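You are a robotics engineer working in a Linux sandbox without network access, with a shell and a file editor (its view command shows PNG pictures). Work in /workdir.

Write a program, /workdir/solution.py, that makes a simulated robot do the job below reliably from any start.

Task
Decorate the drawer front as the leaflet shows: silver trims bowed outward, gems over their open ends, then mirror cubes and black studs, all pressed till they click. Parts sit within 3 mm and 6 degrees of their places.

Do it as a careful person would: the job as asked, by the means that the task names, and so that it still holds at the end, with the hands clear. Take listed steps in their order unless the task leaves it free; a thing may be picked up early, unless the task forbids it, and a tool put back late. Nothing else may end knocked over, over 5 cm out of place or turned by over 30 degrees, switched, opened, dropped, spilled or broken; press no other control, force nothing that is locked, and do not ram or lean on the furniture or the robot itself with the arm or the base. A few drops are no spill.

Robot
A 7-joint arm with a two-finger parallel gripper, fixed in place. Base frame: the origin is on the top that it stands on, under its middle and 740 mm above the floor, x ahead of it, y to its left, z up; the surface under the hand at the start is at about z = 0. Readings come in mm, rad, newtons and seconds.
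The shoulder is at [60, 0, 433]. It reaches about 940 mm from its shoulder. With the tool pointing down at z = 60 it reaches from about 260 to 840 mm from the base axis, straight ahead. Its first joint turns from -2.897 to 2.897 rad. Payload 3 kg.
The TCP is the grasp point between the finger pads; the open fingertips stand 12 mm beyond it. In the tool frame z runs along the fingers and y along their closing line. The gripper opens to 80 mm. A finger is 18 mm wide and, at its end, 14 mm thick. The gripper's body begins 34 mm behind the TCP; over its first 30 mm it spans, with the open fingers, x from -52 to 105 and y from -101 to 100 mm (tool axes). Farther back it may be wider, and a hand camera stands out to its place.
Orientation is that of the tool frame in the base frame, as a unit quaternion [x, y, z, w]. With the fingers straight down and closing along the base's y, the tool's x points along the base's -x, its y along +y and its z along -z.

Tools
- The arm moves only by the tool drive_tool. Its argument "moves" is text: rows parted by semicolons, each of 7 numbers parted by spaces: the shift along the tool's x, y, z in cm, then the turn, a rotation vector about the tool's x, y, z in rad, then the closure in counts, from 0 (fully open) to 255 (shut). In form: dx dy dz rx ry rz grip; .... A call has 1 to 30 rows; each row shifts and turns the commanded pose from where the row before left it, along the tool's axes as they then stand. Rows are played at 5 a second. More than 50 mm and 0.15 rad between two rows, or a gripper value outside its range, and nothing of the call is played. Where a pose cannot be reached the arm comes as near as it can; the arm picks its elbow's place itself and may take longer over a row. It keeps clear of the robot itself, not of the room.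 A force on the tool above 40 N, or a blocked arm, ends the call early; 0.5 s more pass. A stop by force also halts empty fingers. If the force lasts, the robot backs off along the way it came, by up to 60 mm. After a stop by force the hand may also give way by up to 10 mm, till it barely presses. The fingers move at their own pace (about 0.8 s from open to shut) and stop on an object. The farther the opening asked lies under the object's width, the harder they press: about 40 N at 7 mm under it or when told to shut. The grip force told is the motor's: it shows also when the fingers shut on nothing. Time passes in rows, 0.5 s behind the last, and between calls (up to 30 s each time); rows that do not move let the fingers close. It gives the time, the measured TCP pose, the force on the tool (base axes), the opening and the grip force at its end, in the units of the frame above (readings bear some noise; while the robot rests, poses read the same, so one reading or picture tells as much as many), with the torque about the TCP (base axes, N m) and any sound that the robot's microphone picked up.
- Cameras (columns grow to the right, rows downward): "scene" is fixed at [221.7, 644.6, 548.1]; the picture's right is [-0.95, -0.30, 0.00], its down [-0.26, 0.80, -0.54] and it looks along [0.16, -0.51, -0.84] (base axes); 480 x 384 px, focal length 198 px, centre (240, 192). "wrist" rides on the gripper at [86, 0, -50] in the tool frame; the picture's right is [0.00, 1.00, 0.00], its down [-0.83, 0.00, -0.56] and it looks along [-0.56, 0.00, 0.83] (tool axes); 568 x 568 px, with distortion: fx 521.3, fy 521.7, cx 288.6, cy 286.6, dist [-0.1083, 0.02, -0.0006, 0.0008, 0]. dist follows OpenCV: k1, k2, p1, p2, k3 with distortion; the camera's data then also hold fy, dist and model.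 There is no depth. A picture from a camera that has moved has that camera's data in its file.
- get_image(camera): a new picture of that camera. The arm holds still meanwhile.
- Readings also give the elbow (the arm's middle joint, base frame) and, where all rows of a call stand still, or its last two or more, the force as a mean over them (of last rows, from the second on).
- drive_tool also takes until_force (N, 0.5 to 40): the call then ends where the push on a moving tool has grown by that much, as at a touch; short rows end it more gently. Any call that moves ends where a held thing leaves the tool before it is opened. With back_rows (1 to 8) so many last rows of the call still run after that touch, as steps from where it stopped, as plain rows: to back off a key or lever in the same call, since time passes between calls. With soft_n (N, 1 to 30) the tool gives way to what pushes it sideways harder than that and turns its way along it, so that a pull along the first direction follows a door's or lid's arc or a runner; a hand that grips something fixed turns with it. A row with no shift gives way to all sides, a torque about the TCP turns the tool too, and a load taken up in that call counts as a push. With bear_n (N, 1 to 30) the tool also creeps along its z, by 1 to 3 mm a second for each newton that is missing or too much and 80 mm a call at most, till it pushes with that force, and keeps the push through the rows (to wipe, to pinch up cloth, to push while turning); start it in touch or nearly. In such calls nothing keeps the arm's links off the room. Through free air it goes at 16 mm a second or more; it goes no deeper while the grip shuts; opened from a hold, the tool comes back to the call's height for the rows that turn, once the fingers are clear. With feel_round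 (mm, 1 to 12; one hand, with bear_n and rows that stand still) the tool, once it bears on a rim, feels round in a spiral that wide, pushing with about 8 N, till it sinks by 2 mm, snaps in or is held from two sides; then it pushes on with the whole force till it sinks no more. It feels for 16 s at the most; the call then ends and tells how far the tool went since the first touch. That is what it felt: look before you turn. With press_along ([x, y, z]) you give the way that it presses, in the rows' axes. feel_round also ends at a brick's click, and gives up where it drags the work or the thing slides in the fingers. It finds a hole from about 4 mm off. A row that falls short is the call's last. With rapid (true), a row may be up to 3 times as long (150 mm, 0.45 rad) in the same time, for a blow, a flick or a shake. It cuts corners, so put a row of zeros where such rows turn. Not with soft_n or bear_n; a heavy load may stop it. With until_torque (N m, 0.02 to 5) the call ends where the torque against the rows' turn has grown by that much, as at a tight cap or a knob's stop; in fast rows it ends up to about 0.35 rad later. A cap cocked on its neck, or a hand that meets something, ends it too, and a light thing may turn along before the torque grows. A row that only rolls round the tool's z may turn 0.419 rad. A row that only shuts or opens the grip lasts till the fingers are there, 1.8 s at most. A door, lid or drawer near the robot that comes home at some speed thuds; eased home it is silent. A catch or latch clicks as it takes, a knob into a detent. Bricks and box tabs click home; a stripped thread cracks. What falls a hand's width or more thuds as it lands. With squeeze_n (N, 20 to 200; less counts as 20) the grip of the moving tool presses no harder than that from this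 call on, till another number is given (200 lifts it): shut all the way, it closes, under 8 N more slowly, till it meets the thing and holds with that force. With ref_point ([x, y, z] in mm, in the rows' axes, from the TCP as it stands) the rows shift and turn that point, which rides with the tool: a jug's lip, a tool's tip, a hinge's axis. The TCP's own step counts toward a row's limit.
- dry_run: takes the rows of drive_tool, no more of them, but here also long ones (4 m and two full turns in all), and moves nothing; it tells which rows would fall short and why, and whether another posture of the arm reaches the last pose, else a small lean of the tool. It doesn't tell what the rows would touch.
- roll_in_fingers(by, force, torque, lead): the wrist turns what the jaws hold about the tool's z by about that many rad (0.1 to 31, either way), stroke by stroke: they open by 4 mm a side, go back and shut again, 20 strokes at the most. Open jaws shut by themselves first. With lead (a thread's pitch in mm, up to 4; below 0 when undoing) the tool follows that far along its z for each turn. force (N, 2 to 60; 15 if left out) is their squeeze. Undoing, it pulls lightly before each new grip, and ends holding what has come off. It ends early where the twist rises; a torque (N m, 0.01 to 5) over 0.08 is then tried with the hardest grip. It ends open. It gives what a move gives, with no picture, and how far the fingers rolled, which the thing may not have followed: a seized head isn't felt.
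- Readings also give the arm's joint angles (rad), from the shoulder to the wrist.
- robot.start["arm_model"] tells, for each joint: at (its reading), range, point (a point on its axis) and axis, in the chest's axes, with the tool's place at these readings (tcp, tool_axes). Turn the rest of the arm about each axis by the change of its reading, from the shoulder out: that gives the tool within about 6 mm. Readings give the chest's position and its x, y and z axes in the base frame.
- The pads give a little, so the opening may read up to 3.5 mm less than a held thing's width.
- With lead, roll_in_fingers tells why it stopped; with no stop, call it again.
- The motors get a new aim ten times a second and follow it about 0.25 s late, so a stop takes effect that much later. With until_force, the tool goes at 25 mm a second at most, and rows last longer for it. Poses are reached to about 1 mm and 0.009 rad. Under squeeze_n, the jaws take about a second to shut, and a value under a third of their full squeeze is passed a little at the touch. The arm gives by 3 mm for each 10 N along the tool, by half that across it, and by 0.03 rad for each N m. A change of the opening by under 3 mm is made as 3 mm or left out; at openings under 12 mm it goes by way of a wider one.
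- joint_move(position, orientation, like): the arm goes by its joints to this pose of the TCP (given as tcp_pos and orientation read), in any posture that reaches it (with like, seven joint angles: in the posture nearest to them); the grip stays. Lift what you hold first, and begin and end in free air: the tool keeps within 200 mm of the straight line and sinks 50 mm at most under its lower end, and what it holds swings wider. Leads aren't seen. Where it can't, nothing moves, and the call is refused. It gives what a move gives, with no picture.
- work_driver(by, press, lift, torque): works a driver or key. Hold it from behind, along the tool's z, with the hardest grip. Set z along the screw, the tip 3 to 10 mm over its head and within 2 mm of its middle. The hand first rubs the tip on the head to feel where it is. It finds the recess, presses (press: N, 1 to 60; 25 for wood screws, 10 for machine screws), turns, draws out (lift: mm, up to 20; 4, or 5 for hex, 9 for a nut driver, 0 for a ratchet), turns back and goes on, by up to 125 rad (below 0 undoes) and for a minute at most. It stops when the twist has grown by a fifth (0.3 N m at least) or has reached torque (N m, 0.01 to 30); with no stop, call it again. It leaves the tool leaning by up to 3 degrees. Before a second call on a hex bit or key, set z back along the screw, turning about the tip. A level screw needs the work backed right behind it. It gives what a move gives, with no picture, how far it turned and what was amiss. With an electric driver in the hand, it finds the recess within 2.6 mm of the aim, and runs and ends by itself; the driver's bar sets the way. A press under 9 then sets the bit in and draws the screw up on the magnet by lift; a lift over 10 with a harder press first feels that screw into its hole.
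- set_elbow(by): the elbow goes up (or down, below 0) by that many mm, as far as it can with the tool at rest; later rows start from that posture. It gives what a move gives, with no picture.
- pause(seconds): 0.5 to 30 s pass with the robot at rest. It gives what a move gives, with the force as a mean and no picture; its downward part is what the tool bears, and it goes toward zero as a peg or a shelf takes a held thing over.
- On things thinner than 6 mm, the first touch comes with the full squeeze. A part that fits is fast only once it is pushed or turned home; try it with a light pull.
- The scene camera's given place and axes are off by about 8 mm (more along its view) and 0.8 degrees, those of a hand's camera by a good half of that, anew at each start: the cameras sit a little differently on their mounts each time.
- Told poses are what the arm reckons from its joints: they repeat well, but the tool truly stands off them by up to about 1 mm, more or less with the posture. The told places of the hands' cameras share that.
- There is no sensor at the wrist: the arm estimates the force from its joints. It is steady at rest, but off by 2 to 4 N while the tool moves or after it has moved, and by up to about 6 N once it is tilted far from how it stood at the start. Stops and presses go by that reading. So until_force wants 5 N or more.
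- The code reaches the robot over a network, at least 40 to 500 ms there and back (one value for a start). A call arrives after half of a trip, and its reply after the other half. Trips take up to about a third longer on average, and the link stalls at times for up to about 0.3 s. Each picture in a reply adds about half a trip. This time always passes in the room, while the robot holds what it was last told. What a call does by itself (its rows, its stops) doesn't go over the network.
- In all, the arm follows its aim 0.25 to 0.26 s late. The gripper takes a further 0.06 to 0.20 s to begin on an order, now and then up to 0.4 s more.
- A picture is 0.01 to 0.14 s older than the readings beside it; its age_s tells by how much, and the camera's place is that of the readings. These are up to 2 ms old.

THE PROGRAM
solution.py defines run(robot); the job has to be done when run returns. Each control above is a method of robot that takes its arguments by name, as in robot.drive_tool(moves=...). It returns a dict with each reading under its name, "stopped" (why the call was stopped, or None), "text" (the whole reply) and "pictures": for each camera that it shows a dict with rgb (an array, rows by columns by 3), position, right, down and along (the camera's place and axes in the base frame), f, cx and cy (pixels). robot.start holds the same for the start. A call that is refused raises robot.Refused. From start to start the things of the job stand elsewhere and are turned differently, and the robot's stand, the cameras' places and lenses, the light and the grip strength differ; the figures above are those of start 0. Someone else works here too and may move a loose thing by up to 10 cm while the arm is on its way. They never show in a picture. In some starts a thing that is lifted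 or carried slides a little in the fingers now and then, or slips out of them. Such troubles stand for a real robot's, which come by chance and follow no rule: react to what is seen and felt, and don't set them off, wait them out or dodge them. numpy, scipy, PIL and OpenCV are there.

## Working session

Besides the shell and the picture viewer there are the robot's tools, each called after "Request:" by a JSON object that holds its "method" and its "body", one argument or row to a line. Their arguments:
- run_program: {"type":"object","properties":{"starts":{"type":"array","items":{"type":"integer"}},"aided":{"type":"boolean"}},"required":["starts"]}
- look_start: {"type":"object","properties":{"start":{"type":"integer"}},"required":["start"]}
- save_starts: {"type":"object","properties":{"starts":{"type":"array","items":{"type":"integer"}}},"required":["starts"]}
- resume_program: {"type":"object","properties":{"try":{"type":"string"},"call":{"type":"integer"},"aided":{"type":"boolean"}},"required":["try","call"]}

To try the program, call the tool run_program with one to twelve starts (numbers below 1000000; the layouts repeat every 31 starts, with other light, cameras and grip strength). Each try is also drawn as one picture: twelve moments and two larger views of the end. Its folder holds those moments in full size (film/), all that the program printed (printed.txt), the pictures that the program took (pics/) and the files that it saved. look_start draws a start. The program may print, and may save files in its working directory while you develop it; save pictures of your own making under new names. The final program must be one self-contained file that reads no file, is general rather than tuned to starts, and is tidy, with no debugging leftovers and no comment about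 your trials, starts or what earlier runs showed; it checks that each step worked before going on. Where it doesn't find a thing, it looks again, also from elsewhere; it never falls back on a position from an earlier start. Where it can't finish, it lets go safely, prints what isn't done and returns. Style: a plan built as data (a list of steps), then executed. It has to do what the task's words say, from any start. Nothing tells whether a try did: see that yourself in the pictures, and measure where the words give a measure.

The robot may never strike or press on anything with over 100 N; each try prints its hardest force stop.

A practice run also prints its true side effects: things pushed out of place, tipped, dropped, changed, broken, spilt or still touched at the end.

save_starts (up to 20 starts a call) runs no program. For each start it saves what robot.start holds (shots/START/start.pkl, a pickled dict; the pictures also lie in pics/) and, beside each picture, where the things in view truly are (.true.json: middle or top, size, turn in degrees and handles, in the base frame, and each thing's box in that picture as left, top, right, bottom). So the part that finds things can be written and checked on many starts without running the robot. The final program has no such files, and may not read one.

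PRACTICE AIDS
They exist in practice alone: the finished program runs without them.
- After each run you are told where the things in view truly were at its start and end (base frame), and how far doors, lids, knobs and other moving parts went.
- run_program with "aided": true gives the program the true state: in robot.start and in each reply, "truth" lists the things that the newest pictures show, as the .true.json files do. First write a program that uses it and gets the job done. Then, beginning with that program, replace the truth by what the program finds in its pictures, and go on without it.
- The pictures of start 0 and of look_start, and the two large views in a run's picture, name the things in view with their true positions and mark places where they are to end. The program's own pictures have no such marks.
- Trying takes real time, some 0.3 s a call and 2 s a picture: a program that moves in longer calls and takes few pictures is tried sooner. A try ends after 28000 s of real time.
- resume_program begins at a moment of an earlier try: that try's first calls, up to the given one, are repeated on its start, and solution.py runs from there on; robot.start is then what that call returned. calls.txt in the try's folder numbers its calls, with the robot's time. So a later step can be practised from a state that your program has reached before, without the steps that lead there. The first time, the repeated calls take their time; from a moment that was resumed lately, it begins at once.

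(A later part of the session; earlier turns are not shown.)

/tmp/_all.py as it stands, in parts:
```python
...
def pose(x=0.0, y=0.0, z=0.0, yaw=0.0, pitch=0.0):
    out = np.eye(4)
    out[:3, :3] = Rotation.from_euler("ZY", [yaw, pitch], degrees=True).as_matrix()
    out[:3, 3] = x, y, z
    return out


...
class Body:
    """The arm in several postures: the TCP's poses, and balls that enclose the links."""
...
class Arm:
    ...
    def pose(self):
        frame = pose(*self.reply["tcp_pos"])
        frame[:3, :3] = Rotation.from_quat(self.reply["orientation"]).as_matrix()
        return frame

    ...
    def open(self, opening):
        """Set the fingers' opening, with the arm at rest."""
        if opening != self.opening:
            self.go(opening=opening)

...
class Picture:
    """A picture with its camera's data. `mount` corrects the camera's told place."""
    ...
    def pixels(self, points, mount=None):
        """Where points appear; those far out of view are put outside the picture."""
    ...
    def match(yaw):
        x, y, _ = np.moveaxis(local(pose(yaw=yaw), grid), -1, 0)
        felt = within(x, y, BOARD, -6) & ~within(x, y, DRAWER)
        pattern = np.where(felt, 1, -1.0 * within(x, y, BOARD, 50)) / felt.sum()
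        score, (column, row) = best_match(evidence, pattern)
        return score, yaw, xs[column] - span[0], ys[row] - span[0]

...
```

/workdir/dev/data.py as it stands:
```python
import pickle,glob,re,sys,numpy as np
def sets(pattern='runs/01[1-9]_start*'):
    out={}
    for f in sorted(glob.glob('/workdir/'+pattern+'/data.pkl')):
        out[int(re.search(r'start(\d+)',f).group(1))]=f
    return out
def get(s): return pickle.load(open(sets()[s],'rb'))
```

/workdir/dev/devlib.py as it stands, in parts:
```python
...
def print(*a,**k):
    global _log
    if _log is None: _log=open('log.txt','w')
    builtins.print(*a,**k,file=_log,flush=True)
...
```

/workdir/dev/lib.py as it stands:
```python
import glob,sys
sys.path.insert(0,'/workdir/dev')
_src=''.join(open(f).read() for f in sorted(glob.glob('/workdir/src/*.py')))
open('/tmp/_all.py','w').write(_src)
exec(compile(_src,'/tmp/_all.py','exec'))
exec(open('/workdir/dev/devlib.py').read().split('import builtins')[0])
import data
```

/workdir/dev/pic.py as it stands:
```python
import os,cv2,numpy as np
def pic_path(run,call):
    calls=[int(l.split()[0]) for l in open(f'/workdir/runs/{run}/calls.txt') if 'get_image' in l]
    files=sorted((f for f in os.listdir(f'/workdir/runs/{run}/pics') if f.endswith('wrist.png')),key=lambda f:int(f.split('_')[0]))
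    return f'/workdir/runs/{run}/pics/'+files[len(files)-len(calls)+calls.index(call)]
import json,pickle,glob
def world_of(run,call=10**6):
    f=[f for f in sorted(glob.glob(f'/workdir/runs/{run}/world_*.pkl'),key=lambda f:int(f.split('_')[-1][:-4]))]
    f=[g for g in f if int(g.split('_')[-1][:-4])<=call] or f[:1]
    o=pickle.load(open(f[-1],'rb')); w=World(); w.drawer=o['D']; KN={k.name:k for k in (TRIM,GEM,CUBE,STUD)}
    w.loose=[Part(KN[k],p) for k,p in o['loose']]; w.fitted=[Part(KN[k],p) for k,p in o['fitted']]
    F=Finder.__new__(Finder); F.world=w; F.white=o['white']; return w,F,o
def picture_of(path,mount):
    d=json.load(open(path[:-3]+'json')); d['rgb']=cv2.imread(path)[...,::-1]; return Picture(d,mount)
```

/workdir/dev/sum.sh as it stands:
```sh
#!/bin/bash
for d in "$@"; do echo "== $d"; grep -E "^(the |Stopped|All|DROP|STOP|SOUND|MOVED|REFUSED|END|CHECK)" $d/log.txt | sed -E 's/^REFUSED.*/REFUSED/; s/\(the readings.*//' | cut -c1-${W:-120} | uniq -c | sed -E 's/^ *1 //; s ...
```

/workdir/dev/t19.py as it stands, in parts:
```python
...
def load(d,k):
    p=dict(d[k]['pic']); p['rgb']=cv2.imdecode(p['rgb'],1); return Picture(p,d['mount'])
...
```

```bash
cd /workdir && W=90 dev/sum.sh runs/037_* | grep -v "REFUSED\|^All\|^END" | sed 's/the //g; s/ in fingers//; s/== runs.037_/\n/' | tr '\n' ';' | sed 's/;;/\n/g; s/CHECK 12 worst//g; s/z 0 tilt 0 yaws [0-9]*//g'; echo; grep -v "^JM\|REFUSED\|^  look\|^  press" runs/037_start31/log.txt | grep -A60 "STEP the far right gem" | sed -E "s/, 'tilt 0'//g; s/[',]//g" | cut -c1-160 | head -50
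```

```text
;start31;right trim: trim has slid;near right gem: gem has slid;near right gem: gem has slid;near right gem: gem has slid;DROP call 245 drive_tool 474.5 [202.9, 82.5, 105.0] 17.4;near right gem: part slipped out of fingers;near right gem: gem has slid;near right gem: something is in way;near right gem: gem has slid;near right gem: gem has slid;near right gem: gem has slid;3 near right gem: gem has slid;near right gem: gem has slid;near right gem: gem has slid;2 near right gem: gem has slid;Stopped: near right gem could not be fitted. Not done: near right gem, far lef; off 328.1 yaw 29 z 42 tilt 78 yaws 001999111100
start33;near right gem: gem has slid;near right gem: fingers did not close on gem as expected; off 1.6 yaw 1 
start34; off 1.7 yaw 1 
start36; off 1.6 yaw 1 
start37; off 1.6 yaw 1 
start38;STOP call 51 drive_tool stopped in row 2: force on tool passed its limit at 40 N ;near right gem: gem has slid;near right gem: gem has slid;far left gem: gem has slid; off 1.6 yaw 1 
start40;near right gem: fingers touched something on way down to gem; off 1.2 yaw 1 
start41;3 far left gem: gem has slid;right cube: cube has slid;left cube: cube has slid; off 1.7 yaw 2 
start42;2 near right gem: gem has slid;right cube: cube has slid; off 1.2 yaw 1 
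start43; off 1.6 yaw 1 
start47; off 1.6 yaw 1 
start48; off 1.7 yaw 1 ;
STEP the far right gem 265.6
inspect #144 (gem [272.5 186.2 25.5]) -> (gem [273.0 187.1 25.5]) d [-0.88  0.17  0.  ] dyaw -0.4 tilt 0
pick gem [440.43 -32.37  39.5 ] yaw 33 z [ 0.  0. -1.] open 56
lifted #151 t 284.3 [440.3 -31.8 101.3] F [1.7 -0.9 -1.2] T [0.15 0.2 0.0] w 38.7 24.8 []
slid False #156 d [ 0.92  0.51 -0.09] dyaw -0.2 tilt 0
STEP the near right gem 306.5
inspect #165 (gem [336.2 150.0 25.5]) -> (gem [335.8 150.5 25.5]) d [-1.01 -0.55  0.  ] dyaw -0.3 tilt 0
pick gem [416.13 -93.2   35.5 ] yaw 153 z [-0.16  0.08 -0.98] open 56
lifted #172 t 330.9 [416.0 -93.0 97.3] F [2.1 -2.7 -1.4] T [0.3 0.09 -0.13] w 39.0 24.9 []
slid True #179 d [-1.09 -0.01 -0.59] dyaw 0.2 tilt 1
the near right gem: the gem has slid in the fingers
set down [395.47 155.26  10.  ] [0. 0. 1.]
drawer motion (array([-1.  0.]) np.float64(-0.0))
ALL [(gem [-199.0 129.0 25.0] 0) (gem [-362.0 169.0 25.0] 0) (gem [88.0 137.0 25.0] 0) (cube [-265.0 159.0 22.0] 0) (cube [-90.0 140.0 22.0] 0) (cube [153.0 142
inspect #194 (gem [90.1 134.7 25.7]) -> (gem [90.8 135.4 25.5]) d [-0.27  0.    0.  ] dyaw -0.4 tilt 0
pick gem [392.75 159.42  36.88] yaw 302 z [ 0.09 -0.15 -0.98] open 56
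lifted #202 t 388.7 [393.3 159.4 98.5] F [1.3 -0.3 0.0] T [-0.05 0.23 -0.08] w 38.7 24.9 []
slid True #209 d [ 0.29 -0.34 -0.59] dyaw 0.1 tilt 0
the near right gem: the gem has slid in the fingers
set down [395.47 155.26  10.  ] [0. 0. 1.]
drawer motion (array([-1.    0.89]) np.float64(-0.01))
ALL [(gem [-199.0 129.0 25.0] 0) (gem [-362.0 169.0 25.0] 0) (gem [87.0 137.0 25.0] 0) (cube [-265.0 159.0 22.0] 0) (cube [-90.0 140.0 22.0] 0) (cube [153.0 142
inspect #224 (gem [90.3 134.7 25.7]) -> (gem [90.3 135.4 25.5]) d [-0.21  0.47  0.  ] dyaw -0.2 tilt 0
pick gem [392.71 159.96  36.88] yaw 302 z [ 0.09 -0.15 -0.98] open 56
lifted #231 t 441.1 [392.4 159.6 98.6] F [1.7 1.2 -0.7] T [0.1 0.27 -0.1] w 39.0 25.3 []
WIDTH call 233 joint_move 39.0 -> 38.0 [428.8 222.4 391.9]
WIDTH call 239 joint_move 37.7 -> 35.9 [458.5 131.5 255.0]
slid True #244 d [-0.81 -3.4  -2.71] dyaw 32.1 tilt 4
the near right gem: the gem has slid in the fingers
DROP call 245 drive_tool 474.5 [202.9 82.5 105.0] 17.4
the near right gem: the part slipped out of the fingers
inspect #250 (gem [187.5 65.8 40.5] tilt 180) -> None
inspect #254 (gem [176.2 -64.3 41.0] tilt 84) -> None
inspect #260 (gem [-132.5 18.2 43.8] tilt 71) -> None
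inspect #332 (gem [-176.2 -79.2 43.8] tilt 71) -> None
inspect #334 (gem [-135.0 -80.5 41.0] tilt 84) -> None
search #351 [(cube [153.8 141.2 22.2]) (cube [215.0 140.0 22.2]) (stud [348.8 -21.3 19.0]) (cube [-265.0 160.0 22.2]) (cube [-90.0 140.0 22.2]) (gem [-198.7 132
drawer motion (array([-1.    0.05]) np.float64(-0.01))
ALL [(gem [-199.0 129.0 25.0] 0) (gem [-362.0 169.0 25.0] 0) (gem [178.0 -143.0 14.0] 78) (cube [-265.0 159.0 22.0] 0) (cube [-90.0 140.0 22.0] 0) (cube [153.0 
inspect #360 (gem [-198.7 132.5 25.5]) -> (gem [-199.6 132.7 25.5]) d [-0.41 -1.12  0.  ] dyaw -0.3 tilt 0
pick gem [389.94 440.01  35.5 ] yaw 55 z [ 0.1   0.14 -0.98] open 56
lifted #368 t 806.6 [389.7 440.1 97.1] F [1.4 0.9 0.2] T [-0.15 0.17 -0.02] w 39.0 25.2 []
slid True #374 d [ 0.4  -0.48  0.71] dyaw -0.2 tilt 0
the near right gem: the gem has slid in the fingers
set down [395.47 155.26  10.  ] [0. 0. 1.]
drawer motion (array([-0.99  0.01]) np.float64(-0.01))
ALL [(gem [87.0 136.0 25.0] 0) (gem [-362.0 169.0 25.0] 0) (gem [178.0 -143.0 14.0] 78) (cube [-265.0 159.0 22.0] 0) (cube [-90.0 140.0 22.0] 0) (cube [153.0 14
inspect #389 (gem [90.3 136.0 25.5]) -> (gem [89.5 136.0 25.5]) d [-0.75 -0.68  0.  ] dyaw -0.6 tilt 0
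pick gem [391.63 159.12  35.5 ] yaw 326 z [ 0.14 -0.1  -0.98] open 56
lifted #397 t 865.3 [391.0 158.8 96.9] F [2.2 0.5 1.0] T [0.04 0.4 -0.09] w 38.7 24.3 []
```

```bash
cd /workdir && cat dev/slides.py | head -30; cat > dev/slides2.py <<'E'
import re,glob,os
def slide_cases(pats=('036_*','037_*')):
    out=[]
    for d in sorted(sum((glob.glob('/workdir/runs/'+p) for p in pats),[])):
        run=os.path.basename(d)
        allc=[l.split() for l in open(f'{d}/calls.txt') if l[0].isdigit()]
        log=open(d+'/log.txt').read().splitlines()
        img=[(int(c[0]),float(c[1])) for c in allc if 'get_image' in c]
        first=True
        for l in log:
            if l.startswith('pick'): kind=l.split()[1]
            m=re.match(r'lifted #(\d+) t ([\d.]+)',l)
            if m:
                t=float(m[2]); before=[c for c,tt in img if tt<t][-1]; after=[c for c,tt in img if tt>t]; k=0
            m=re.match(r'slid (\w+) #(\d+) d \[(.*)\] dyaw (\S+) tilt (\d+)',l)
            if m:
                out.append(dict(run=run,kind=kind,before=before,after=after[k],said=m[1]=='True',d=np.array(m[3].split(),float),dyaw=float(m[4]),tilt=int(m[5]),k=k)); k+=1
    return out
E
cat > /tmp/t.py <<'E'
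exec(open('/workdir/dev/lib.py').read()); exec(open('/workdir/dev/pic.py').read()); exec(open('/workdir/dev/slides2.py').read())
C=slide_cases(); print(len(C))
fp=[c for c in C if c['said'] and abs(c['dyaw'])<2.5 and c['tilt']<3 and c['d'][2]>-1.25]
from collections import Counter
print(Counter((c['run'],c['kind']) for c in fp), Counter(c['kind'] for c in C), Counter(c['kind'] for c in C if c['said']))
sel=list({(c['run'],c['kind']):c for c in fp}.values())+fp[1:2]
rows=[[cv2.imread(pic_path(c['run'],c[k]))[300:,140:430] for c in sel[:7]] for k in ('before','after')]
cv2.imwrite('/tmp/v1.png',np.vstack([np.hstack(r) for r in rows]))
E
python3 /tmp/t.py
```

```text
import sys,re,glob,numpy as np
R={}
for f in sum((glob.glob(a+'/log.txt') for a in sys.argv[1:]),[]):
    g=None
    for l in open(f):
        if l.startswith('GRIP'):
            m=re.search(r'\[(.*)\] dyaw (\S+) tilt (\d+)',l); g=m and (np.array(m[1].split(),float),float(m[2]),int(m[3]))
        if l.startswith('slide'):
            _,k,a,b=l.split()
            if g and g[2]>90: continue
            off=g and (np.linalg.norm(g[0])>2.6 or abs(g[1])>4 or g[2]>4)
            R.setdefault((k,'?' if not g else 'off' if off else 'ok'),[]).append(float(b)); g=None
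for k,v in sorted(R.items()): v=sorted(v); print(k,len(v),v[:7],'..',v[len(v)//2],v[-3:])
341
Counter({('037_start31', 'gem'): 10, ('037_start31', 'trim'): 1}) Counter({'gem': 156, 'cube': 89, 'stud': 55, 'trim': 41}) Counter({'gem': 29, 'cube': 8, 'trim': 1})
```

View /tmp/v1.png

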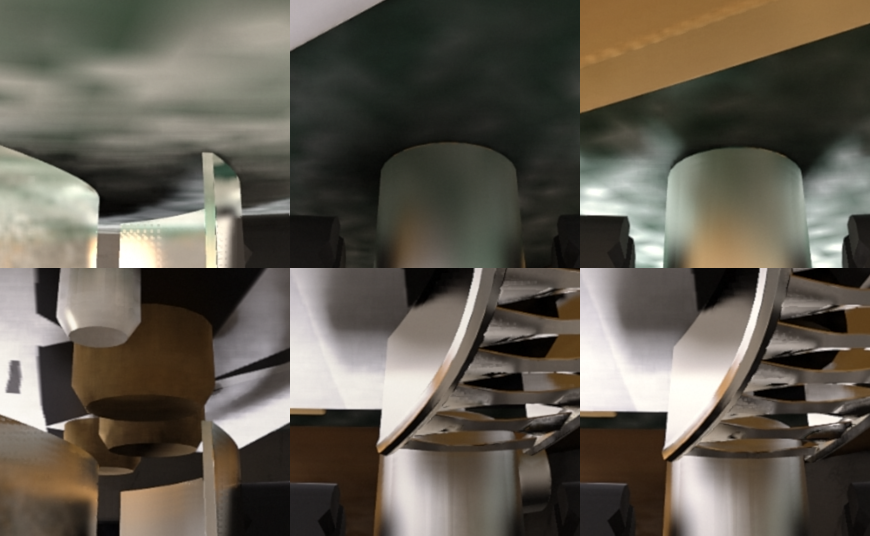

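```bash
cd /workdir && cat > /tmp/t.py <<'E'
exec(open('/workdir/dev/lib.py').read())
import json,pickle,os
seen={}
for s in range(31):
    st=pickle.load(open(f'/workdir/shots/{s}/start.pkl','rb')); p=st['pictures']['wrist']
    T=pose(*st['tcp_pos']); T[:3,:3]=Rotation.from_quat(st['orientation']).as_matrix()
    P=Picture(p); c=np.linalg.inv(T)@P.told
    seen.setdefault((tuple(c[:3,3].round()),tuple(c[:3,2].round(2)),p['rgb'].shape),[]).append((s,round(p['f'])))
for k,v in seen.items(): print([float(x) for x in k[0]],[float(x) for x in k[1]],k[2],v)
for d in sorted(glob.glob('/workdir/runs/03[67]_*')):
    j=json.load(open(sorted(glob.glob(d+'/pics/*wrist.json'))[0])); print(d[-2:],round(j['f']),round(j['cy']),end=' | ')
E
python3 /tmp/t.py; python3 - <<'E'
exec(open('/workdir/dev/pic.py').read()); exec(open('/workdir/dev/slides2.py').read())
C=slide_cases(); sel=[[c for c in C if c['run']==r and c['kind']=='gem'][1] for r in ('037_start31','037_start33')]
cv2.imwrite('/tmp/v1.png',np.hstack([cv2.resize(cv2.imread(pic_path(c['run'],c[k])),(400,400)) for c in sel for k in ('before','after')]))
E
```

```text
[86.0, 0.0, -51.0] [-0.56, -0.0, 0.83] (568, 568, 3) [(0, 521), (18, 521), (19, 521)]
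[87.0, -0.0, -51.0] [-0.56, -0.0, 0.83] (568, 568, 3) [(1, 521), (4, 521), (8, 521), (9, 521), (14, 521), (16, 521)]
[86.0, -1.0, -51.0] [-0.56, 0.0, 0.83] (568, 568, 3) [(2, 521), (3, 521), (10, 521), (13, 521), (15, 521), (20, 521), (29, 521)]
[87.0, -1.0, -51.0] [-0.56, 0.0, 0.83] (568, 568, 3) [(5, 521), (27, 521), (30, 521)]
[86.0, 1.0, -51.0] [-0.56, 0.0, 0.83] (568, 568, 3) [(6, 521), (11, 521), (12, 521), (17, 521), (21, 521), (23, 521), (26, 521), (28, 521)]
[85.0, -0.0, -51.0] [-0.56, -0.0, 0.83] (568, 568, 3) [(7, 521), (22, 521), (25, 521)]
[85.0, 1.0, -51.0] [-0.56, 0.0, 0.83] (568, 568, 3) [(24, 521)]
32 521 287 | 35 521 287 | 39 521 287 | 44 521 287 | 45 521 287 | 46 521 287 | 51 521 287 | 56 521 287 | 31 521 287 | 33 521 287 | 34 521 287 | 36 521 287 | 37 521 287 | 38 521 287 | 40 521 287 | 41 521 287 | 42 521 287 | 43 521 287 | 47 521 287 | 48 521 287 | 
```

View /tmp/v1.png

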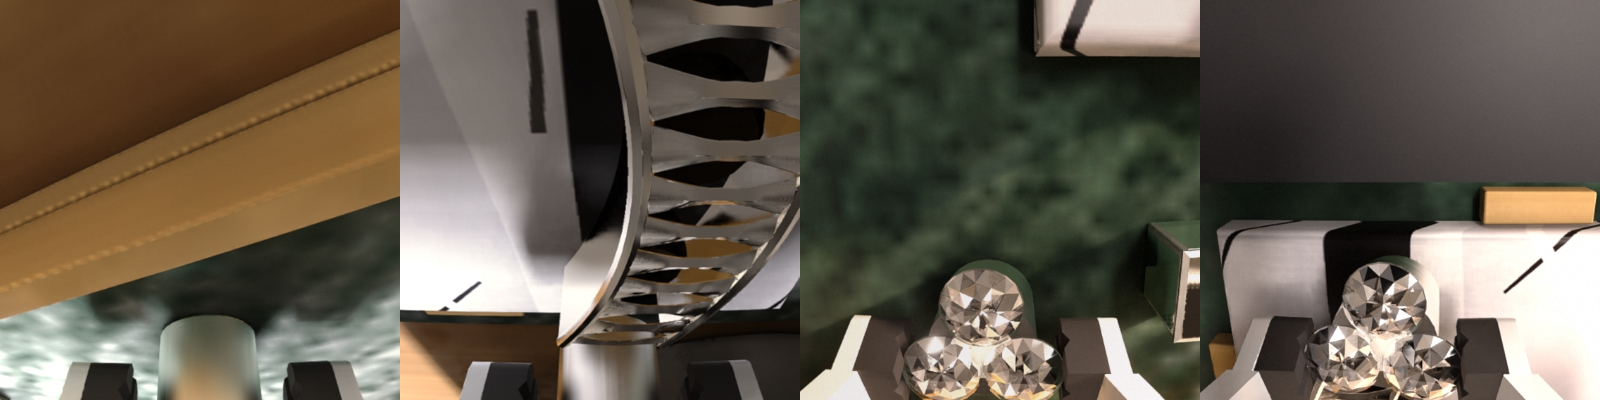

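Request:
{"method": "save_starts", "body": {
  "starts": [31,33,38,41,62,63,64,93,100,101,124,200,333,1000,1001,5555,77777,123456,500000,999999]
}}

```text
shots/31: start.pkl, pics/000_scene.true.json, pics/000_wrist.true.json
shots/33: start.pkl, pics/000_scene.true.json, pics/000_wrist.true.json
shots/38: start.pkl, pics/000_scene.true.json, pics/000_wrist.true.json
shots/41: start.pkl, pics/000_scene.true.json, pics/000_wrist.true.json
shots/62: start.pkl, pics/000_scene.true.json, pics/000_wrist.true.json
shots/63: start.pkl, pics/000_scene.true.json, pics/000_wrist.true.json
shots/64: start.pkl, pics/000_scene.true.json, pics/000_wrist.true.json
shots/93: start.pkl, pics/000_scene.true.json, pics/000_wrist.true.json
shots/100: start.pkl, pics/000_scene.true.json, pics/000_wrist.true.json
shots/101: start.pkl, pics/000_scene.true.json, pics/000_wrist.true.json
shots/124: start.pkl, pics/000_scene.true.json, pics/000_wrist.true.json
shots/200: start.pkl, pics/000_scene.true.json, pics/000_wrist.true.json
shots/333: start.pkl, pics/000_scene.true.json, pics/000_wrist.true.json
shots/1000: start.pkl, pics/000_scene.true.json, pics/000_wrist.true.json
shots/1001: start.pkl, pics/000_scene.true.json, pics/000_wrist.true.json
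shots/5555: start.pkl, pics/000_scene.true.json, pics/000_wrist.true.json
shots/77777: start.pkl, pics/000_scene.true.json, pics/000_wrist.true.json
shots/123456: start.pkl, pics/000_scene.true.json, pics/000_wrist.true.json
shots/500000: start.pkl, pics/000_scene.true.json, pics/000_wrist.true.json
shots/999999: start.pkl, pics/000_scene.true.json, pics/000_wrist.true.json
```

```bash
cd /workdir && cat > /tmp/t.py <<'E'
exec(open('/workdir/dev/lib.py').read())
import json,pickle,os
for s in sorted(int(x) for x in os.listdir('/workdir/shots') if x.isdigit()):
    if s<31 and s: continue
    st=pickle.load(open(f'/workdir/shots/{s}/start.pkl','rb')); p=st['pictures']['wrist']
    T=pose(*st['tcp_pos']); T[:3,:3]=Rotation.from_quat(st['orientation']).as_matrix()
    P=Picture(p); c=np.linalg.inv(T)@P.told
    print(s,s%31,c[:3,3].round(),c[:3,2].round(2),p['rgb'].shape[:2],round(p['f']),P.pixels(T[:3,3]).round(),list(st['pictures']),st['pictures']['scene']['rgb'].shape[:2])
E
python3 /tmp/t.py
```

```text
0 0 [ 86.   0. -51.] [-0.56 -0.    0.83] (568, 568) 521 [287. 527.] ['scene', 'wrist'] (384, 480)
31 0 [ 85.   0. -51.] [-0.56 -0.    0.83] (568, 568) 521 [289. 524.] ['scene', 'wrist'] (384, 480)
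33 2 [ 87.   1. -51.] [-0.56  0.    0.83] (568, 568) 521 [283. 530.] ['scene', 'wrist'] (384, 480)
38 7 [ 86.   1. -51.] [-0.56  0.    0.83] (568, 568) 521 [285. 525.] ['scene', 'wrist'] (384, 480)
41 10 [ 87.  -1. -51.] [-0.56 -0.    0.83] (568, 568) 521 [295. 529.] ['scene', 'wrist'] (384, 480)
62 0 [ 85.   1. -51.] [-0.56 -0.    0.83] (568, 568) 521 [286. 525.] ['scene', 'wrist'] (384, 480)
63 1 [ 85.  -0. -51.] [-0.56 -0.    0.83] (568, 568) 521 [290. 522.] ['scene', 'wrist'] (384, 480)
64 2 [ 86.   1. -51.] [-0.56  0.    0.83] (568, 568) 521 [285. 526.] ['scene', 'wrist'] (384, 480)
93 0 [ 86.  -1. -51.] [-0.56 -0.    0.83] (568, 568) 521 [295. 522.] ['scene', 'wrist'] (384, 480)
100 7 [ 86.  -1. -51.] [-0.56  0.    0.83] (568, 568) 521 [293. 525.] ['scene', 'wrist'] (384, 480)
101 8 [ 85.   0. -51.] [-0.56  0.    0.83] (568, 568) 521 [286. 524.] ['scene', 'wrist'] (384, 480)
124 0 [ 84.   0. -49.] [-0.56  0.    0.83] (568, 568) 521 [286. 528.] ['scene', 'wrist'] (384, 480)
200 14 [ 86.   1. -51.] [-0.56  0.    0.83] (568, 568) 521 [285. 529.] ['scene', 'wrist'] (384, 480)
333 23 [ 87.  -1. -51.] [-0.56 -0.    0.83] (568, 568) 521 [294. 526.] ['scene', 'wrist'] (384, 480)
1000 8 [ 87.   1. -51.] [-0.56 -0.    0.83] (568, 568) 521 [285. 530.] ['scene', 'wrist'] (384, 480)
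1001 9 [ 86.  -1. -51.] [-0.56 -0.    0.83] (568, 568) 521 [292. 522.] ['scene', 'wrist'] (384, 480)
5555 6 [ 86.  -1. -51.] [-0.56 -0.    0.83] (568, 568) 521 [295. 526.] ['scene', 'wrist'] (384, 480)
77777 29 [ 85.   1. -51.] [-0.56  0.    0.83] (568, 568) 521 [281. 522.] ['scene', 'wrist'] (384, 480)
123456 14 [ 86.   1. -51.] [-0.56  0.    0.83] (568, 568) 521 [283. 527.] ['scene', 'wrist'] (384, 480)
500000 1 [ 86.  -1. -51.] [-0.56 -0.    0.83] (568, 568) 521 [294. 526.] ['scene', 'wrist'] (384, 480)
999999 1 [ 86.   0. -51.] [-0.56  0.    0.83] (568, 568) 521 [287. 526.] ['scene', 'wrist'] (384, 480)
```

```bash
cd /workdir && python3 - <<'E'
exec(open('/workdir/dev/pic.py').read()); exec(open('/workdir/dev/slides2.py').read())
C=[c for c in slide_cases() if c['run']=='037_start31']
print([(c['kind'],c['before'],c['after'],c['said']) for c in C[:7]])
fs=['/workdir/shots/31/pics/000_wrist.png','/workdir/shots/33/pics/000_wrist.png']+[pic_path('037_start31',c) for c in (C[0]['before'],C[2]['before'],C[3]['before'],C[3]['after'],C[4]['before'],C[5]['before'])]
print([os.path.basename(f) for f in fs],[cv2.imread(f).shape for f in fs])
t=[cv2.resize(cv2.imread(f),(330,330)) for f in fs]
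cv2.imwrite('/tmp/v1.png',np.vstack([np.hstack(t[:4]),np.hstack(t[4:])]))
E
```

```text
[('trim', 39, 48, True), ('trim', 70, 78, False), ('trim', 108, 117, False), ('gem', 156, 164, False), ('gem', 179, 189, True), ('gem', 211, 221, True), ('gem', 242, 258, True)]
['000_wrist.png', '000_wrist.png', '050_wrist.png', '131_wrist.png', '185_wrist.png', '194_wrist.png', '211_wrist.png', '262_wrist.png'] [(568, 568, 3), (568, 568, 3), (568, 568, 3), (568, 568, 3), (568, 568, 3), (568, 568, 3), (568, 568, 3), (568, 568, 3)]
```

View /tmp/v1.png

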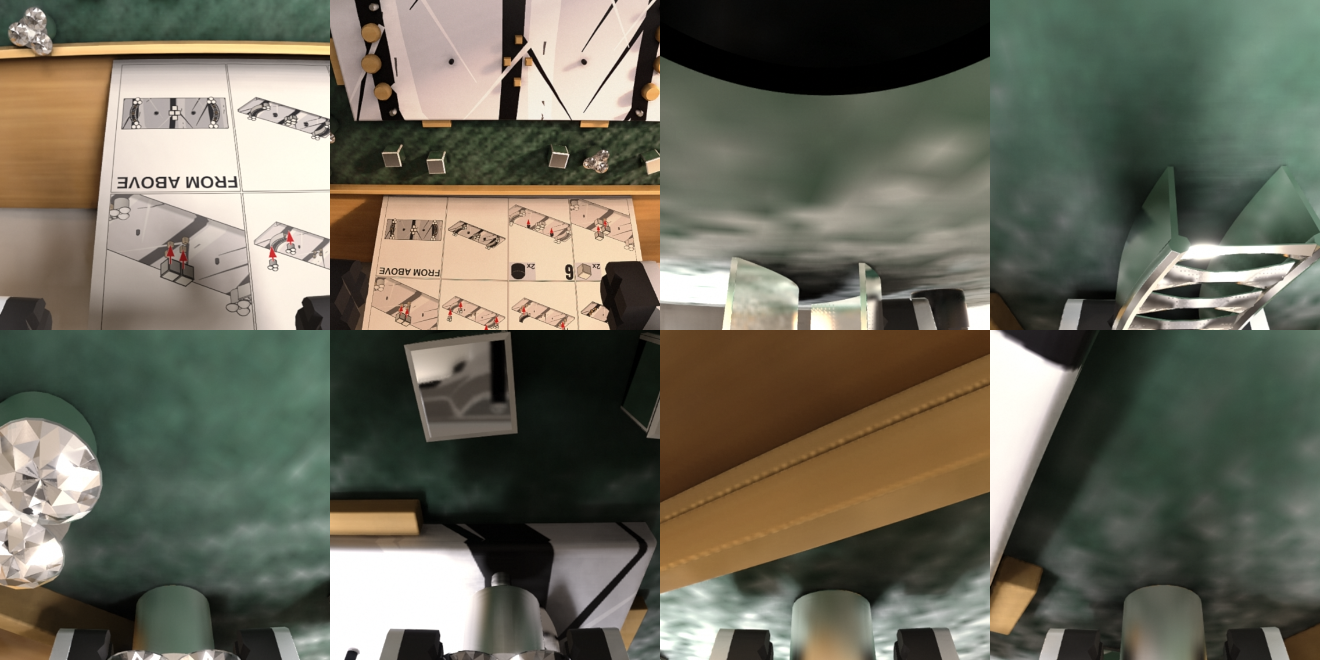

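```bash
cd /workdir && python3 - <<'E'
exec(open('/workdir/dev/lib.py').read()); exec(open('/workdir/dev/pic.py').read())
S=(0,31,62,93,124,33,1,38,41,63,64,100,101,200,333,1000)
t=[cv2.putText(cv2.resize(cv2.imread(f'/workdir/shots/{s}/pics/000_wrist.png'),(200,200)),str(s),(70,195),0,0.7,(0,255,255),2) for s in S]
cv2.imwrite('/tmp/v1.png',np.vstack([np.hstack(t[:8]),np.hstack(t[8:])]))
for r in ('037_start31','037_start33','037_start38'):
    w,F,o=world_of(r,30); print(r,o['mount'][:3,3],np.degrees(Rotation.from_matrix(o['mount'][:3,:3]).as_rotvec()))
for s in (31,33):
    print({k:v for k,v in json.load(open(f'/workdir/shots/{s}/pics/000_wrist.json')).items()})
print(json.load(open('/workdir/runs/037_start31/pics/211_wrist.json')))
E
```

```text
037_start31 [-0.86 -8.3   8.2 ] [-0.02 -0.33  0.45]
037_start33 [5.31 1.35 2.49] [ 0.05 -0.39 -0.01]
037_start38 [-2.59 -8.33  0.27] [ 0.24  0.47 -0.15]
{'position': [406.3, 90.5, 316.4], 'right': [0.001, 1.0, 0.0002], 'down': [0.8276, -0.0009, 0.5613], 'along': [0.5613, -0.0004, -0.8276], 'f': 521.3, 'cx': 288.6, 'cy': 286.6, 'fy': 521.7, 'dist': [-0.1083, 0.02, -0.0006, 0.0008, 0], 'model': 'radial', 'age_s': 0.101}
{'position': [159.9, 319.9, 399.1], 'right': [0.0003, 1.0, 0.0005], 'down': [0.8275, -0.0005, 0.5616], 'along': [0.5616, 0.0003, -0.8275], 'f': 521.3, 'cx': 288.6, 'cy': 286.6, 'fy': 521.7, 'dist': [-0.1083, 0.02, -0.0006, 0.0008, 0], 'model': 'radial', 'age_s': 0.086}
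{'position': [500.5, -135.3, 70.3], 'right': [-0.4508, -0.8926, -0.0], 'down': [-0.6377, 0.3221, 0.6997], 'along': [-0.6246, 0.3154, -0.7144], 'f': 521.3, 'cx': 288.6, 'cy': 286.6, 'fy': 521.7, 'dist': [-0.1083, 0.02, -0.0006, 0.0008, 0], 'model': 'radial', 'age_s': 0.1}
```

View /tmp/v1.png

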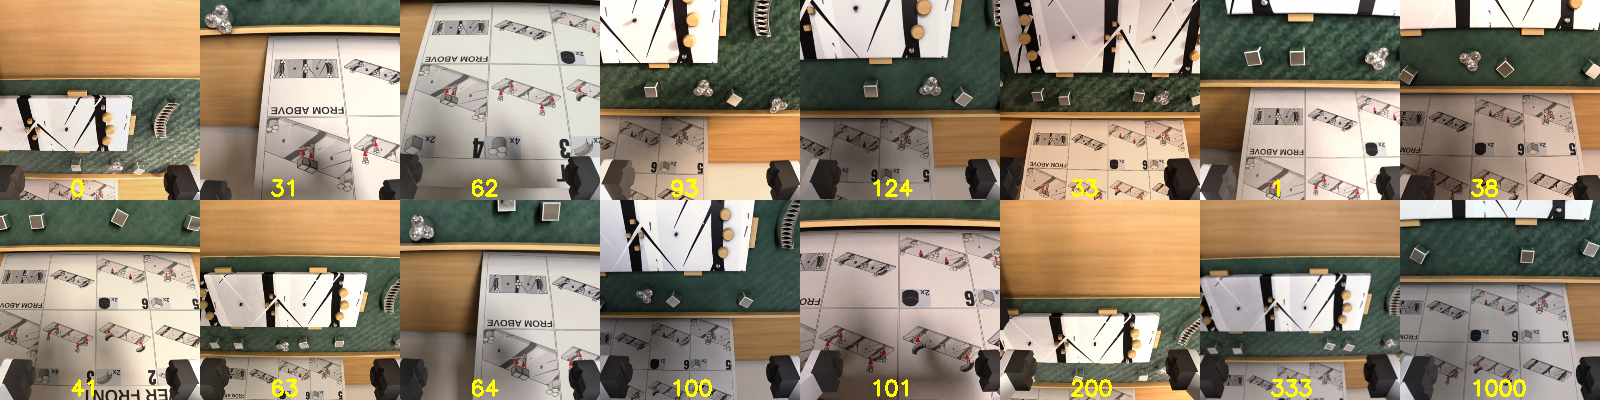

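```bash
cd /workdir && cat > dev/carry.py <<'E'
exec(open('/workdir/dev/lib.py').read())
import re,sys
n=0;H=[];L=[]
for d in sorted(sum((glob.glob('/workdir/runs/'+p) for p in sys.argv[1:]),[])):
    held=False
    for l in open(d+'/log.txt'):
        if l.startswith('lifted') or l.startswith('set down'): held=True; Z=[]; ref=0; t=l.split()[0]; J=[]
        elif held and l.startswith('JM'):
            a,b,c=[np.array(eval(x)) for x in re.findall(r'\[[^\]]*\]',l)]; J+=[a,c]
            Z.append(Body(np.linspace(a,c,12)).frames[:,2,3].max())
        elif held and l.startswith('REFUSED'): ref+=1
        elif held and l.split()[0] in ('slid','inspect','drawer','the','set') and Z:
            held=False; H.append(max(Z))
            if max(Z)>220: L.append((d[-6:].replace('art',''),t,round(max(Z)),'ref',ref,'dq7 %.1f dq5 %.1f'%(J[-1][6]-J[0][6],J[-1][4]-J[0][4])))
print(len(H),np.percentile(H,[50,75,90,95,100]).round()); print(*L[:14],len(L),sep='\n')
E
python3 dev/carry.py '036*' '037*'; grep -c DROP runs/03[4-7]*/log.txt | grep -v ":0"
```

```text
326 [101. 107. 172. 173. 393.]
('t45', 'set', 392, 'ref', 0, 'dq7 -0.7 dq5 2.0')
('t46', 'lifted', 393, 'ref', 7, 'dq7 -2.5 dq5 -2.7')
('t51', 'lifted', 393, 'ref', 6, 'dq7 3.0 dq5 -1.6')
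('t31', 'lifted', 393, 'ref', 5, 'dq7 -2.0 dq5 -2.7')
('t31', 'lifted', 393, 'ref', 5, 'dq7 -1.6 dq5 -2.7')
('t31', 'lifted', 392, 'ref', 3, 'dq7 2.3 dq5 -2.0')
('t31', 'lifted', 393, 'ref', 5, 'dq7 -1.6 dq5 -2.8')
('t38', 'lifted', 392, 'ref', 5, 'dq7 1.0 dq5 -2.0')
('t38', 'lifted', 393, 'ref', 5, 'dq7 -1.6 dq5 -2.6')
('t38', 'lifted', 393, 'ref', 8, 'dq7 -1.1 dq5 -2.8')
('t38', 'lifted', 239, 'ref', 0, 'dq7 0.8 dq5 0.2')
('t43', 'lifted', 310, 'ref', 0, 'dq7 1.4 dq5 -2.4')
12
runs/034_start25/log.txt:1
runs/035_start27/log.txt:1
runs/037_start31/log.txt:1
```

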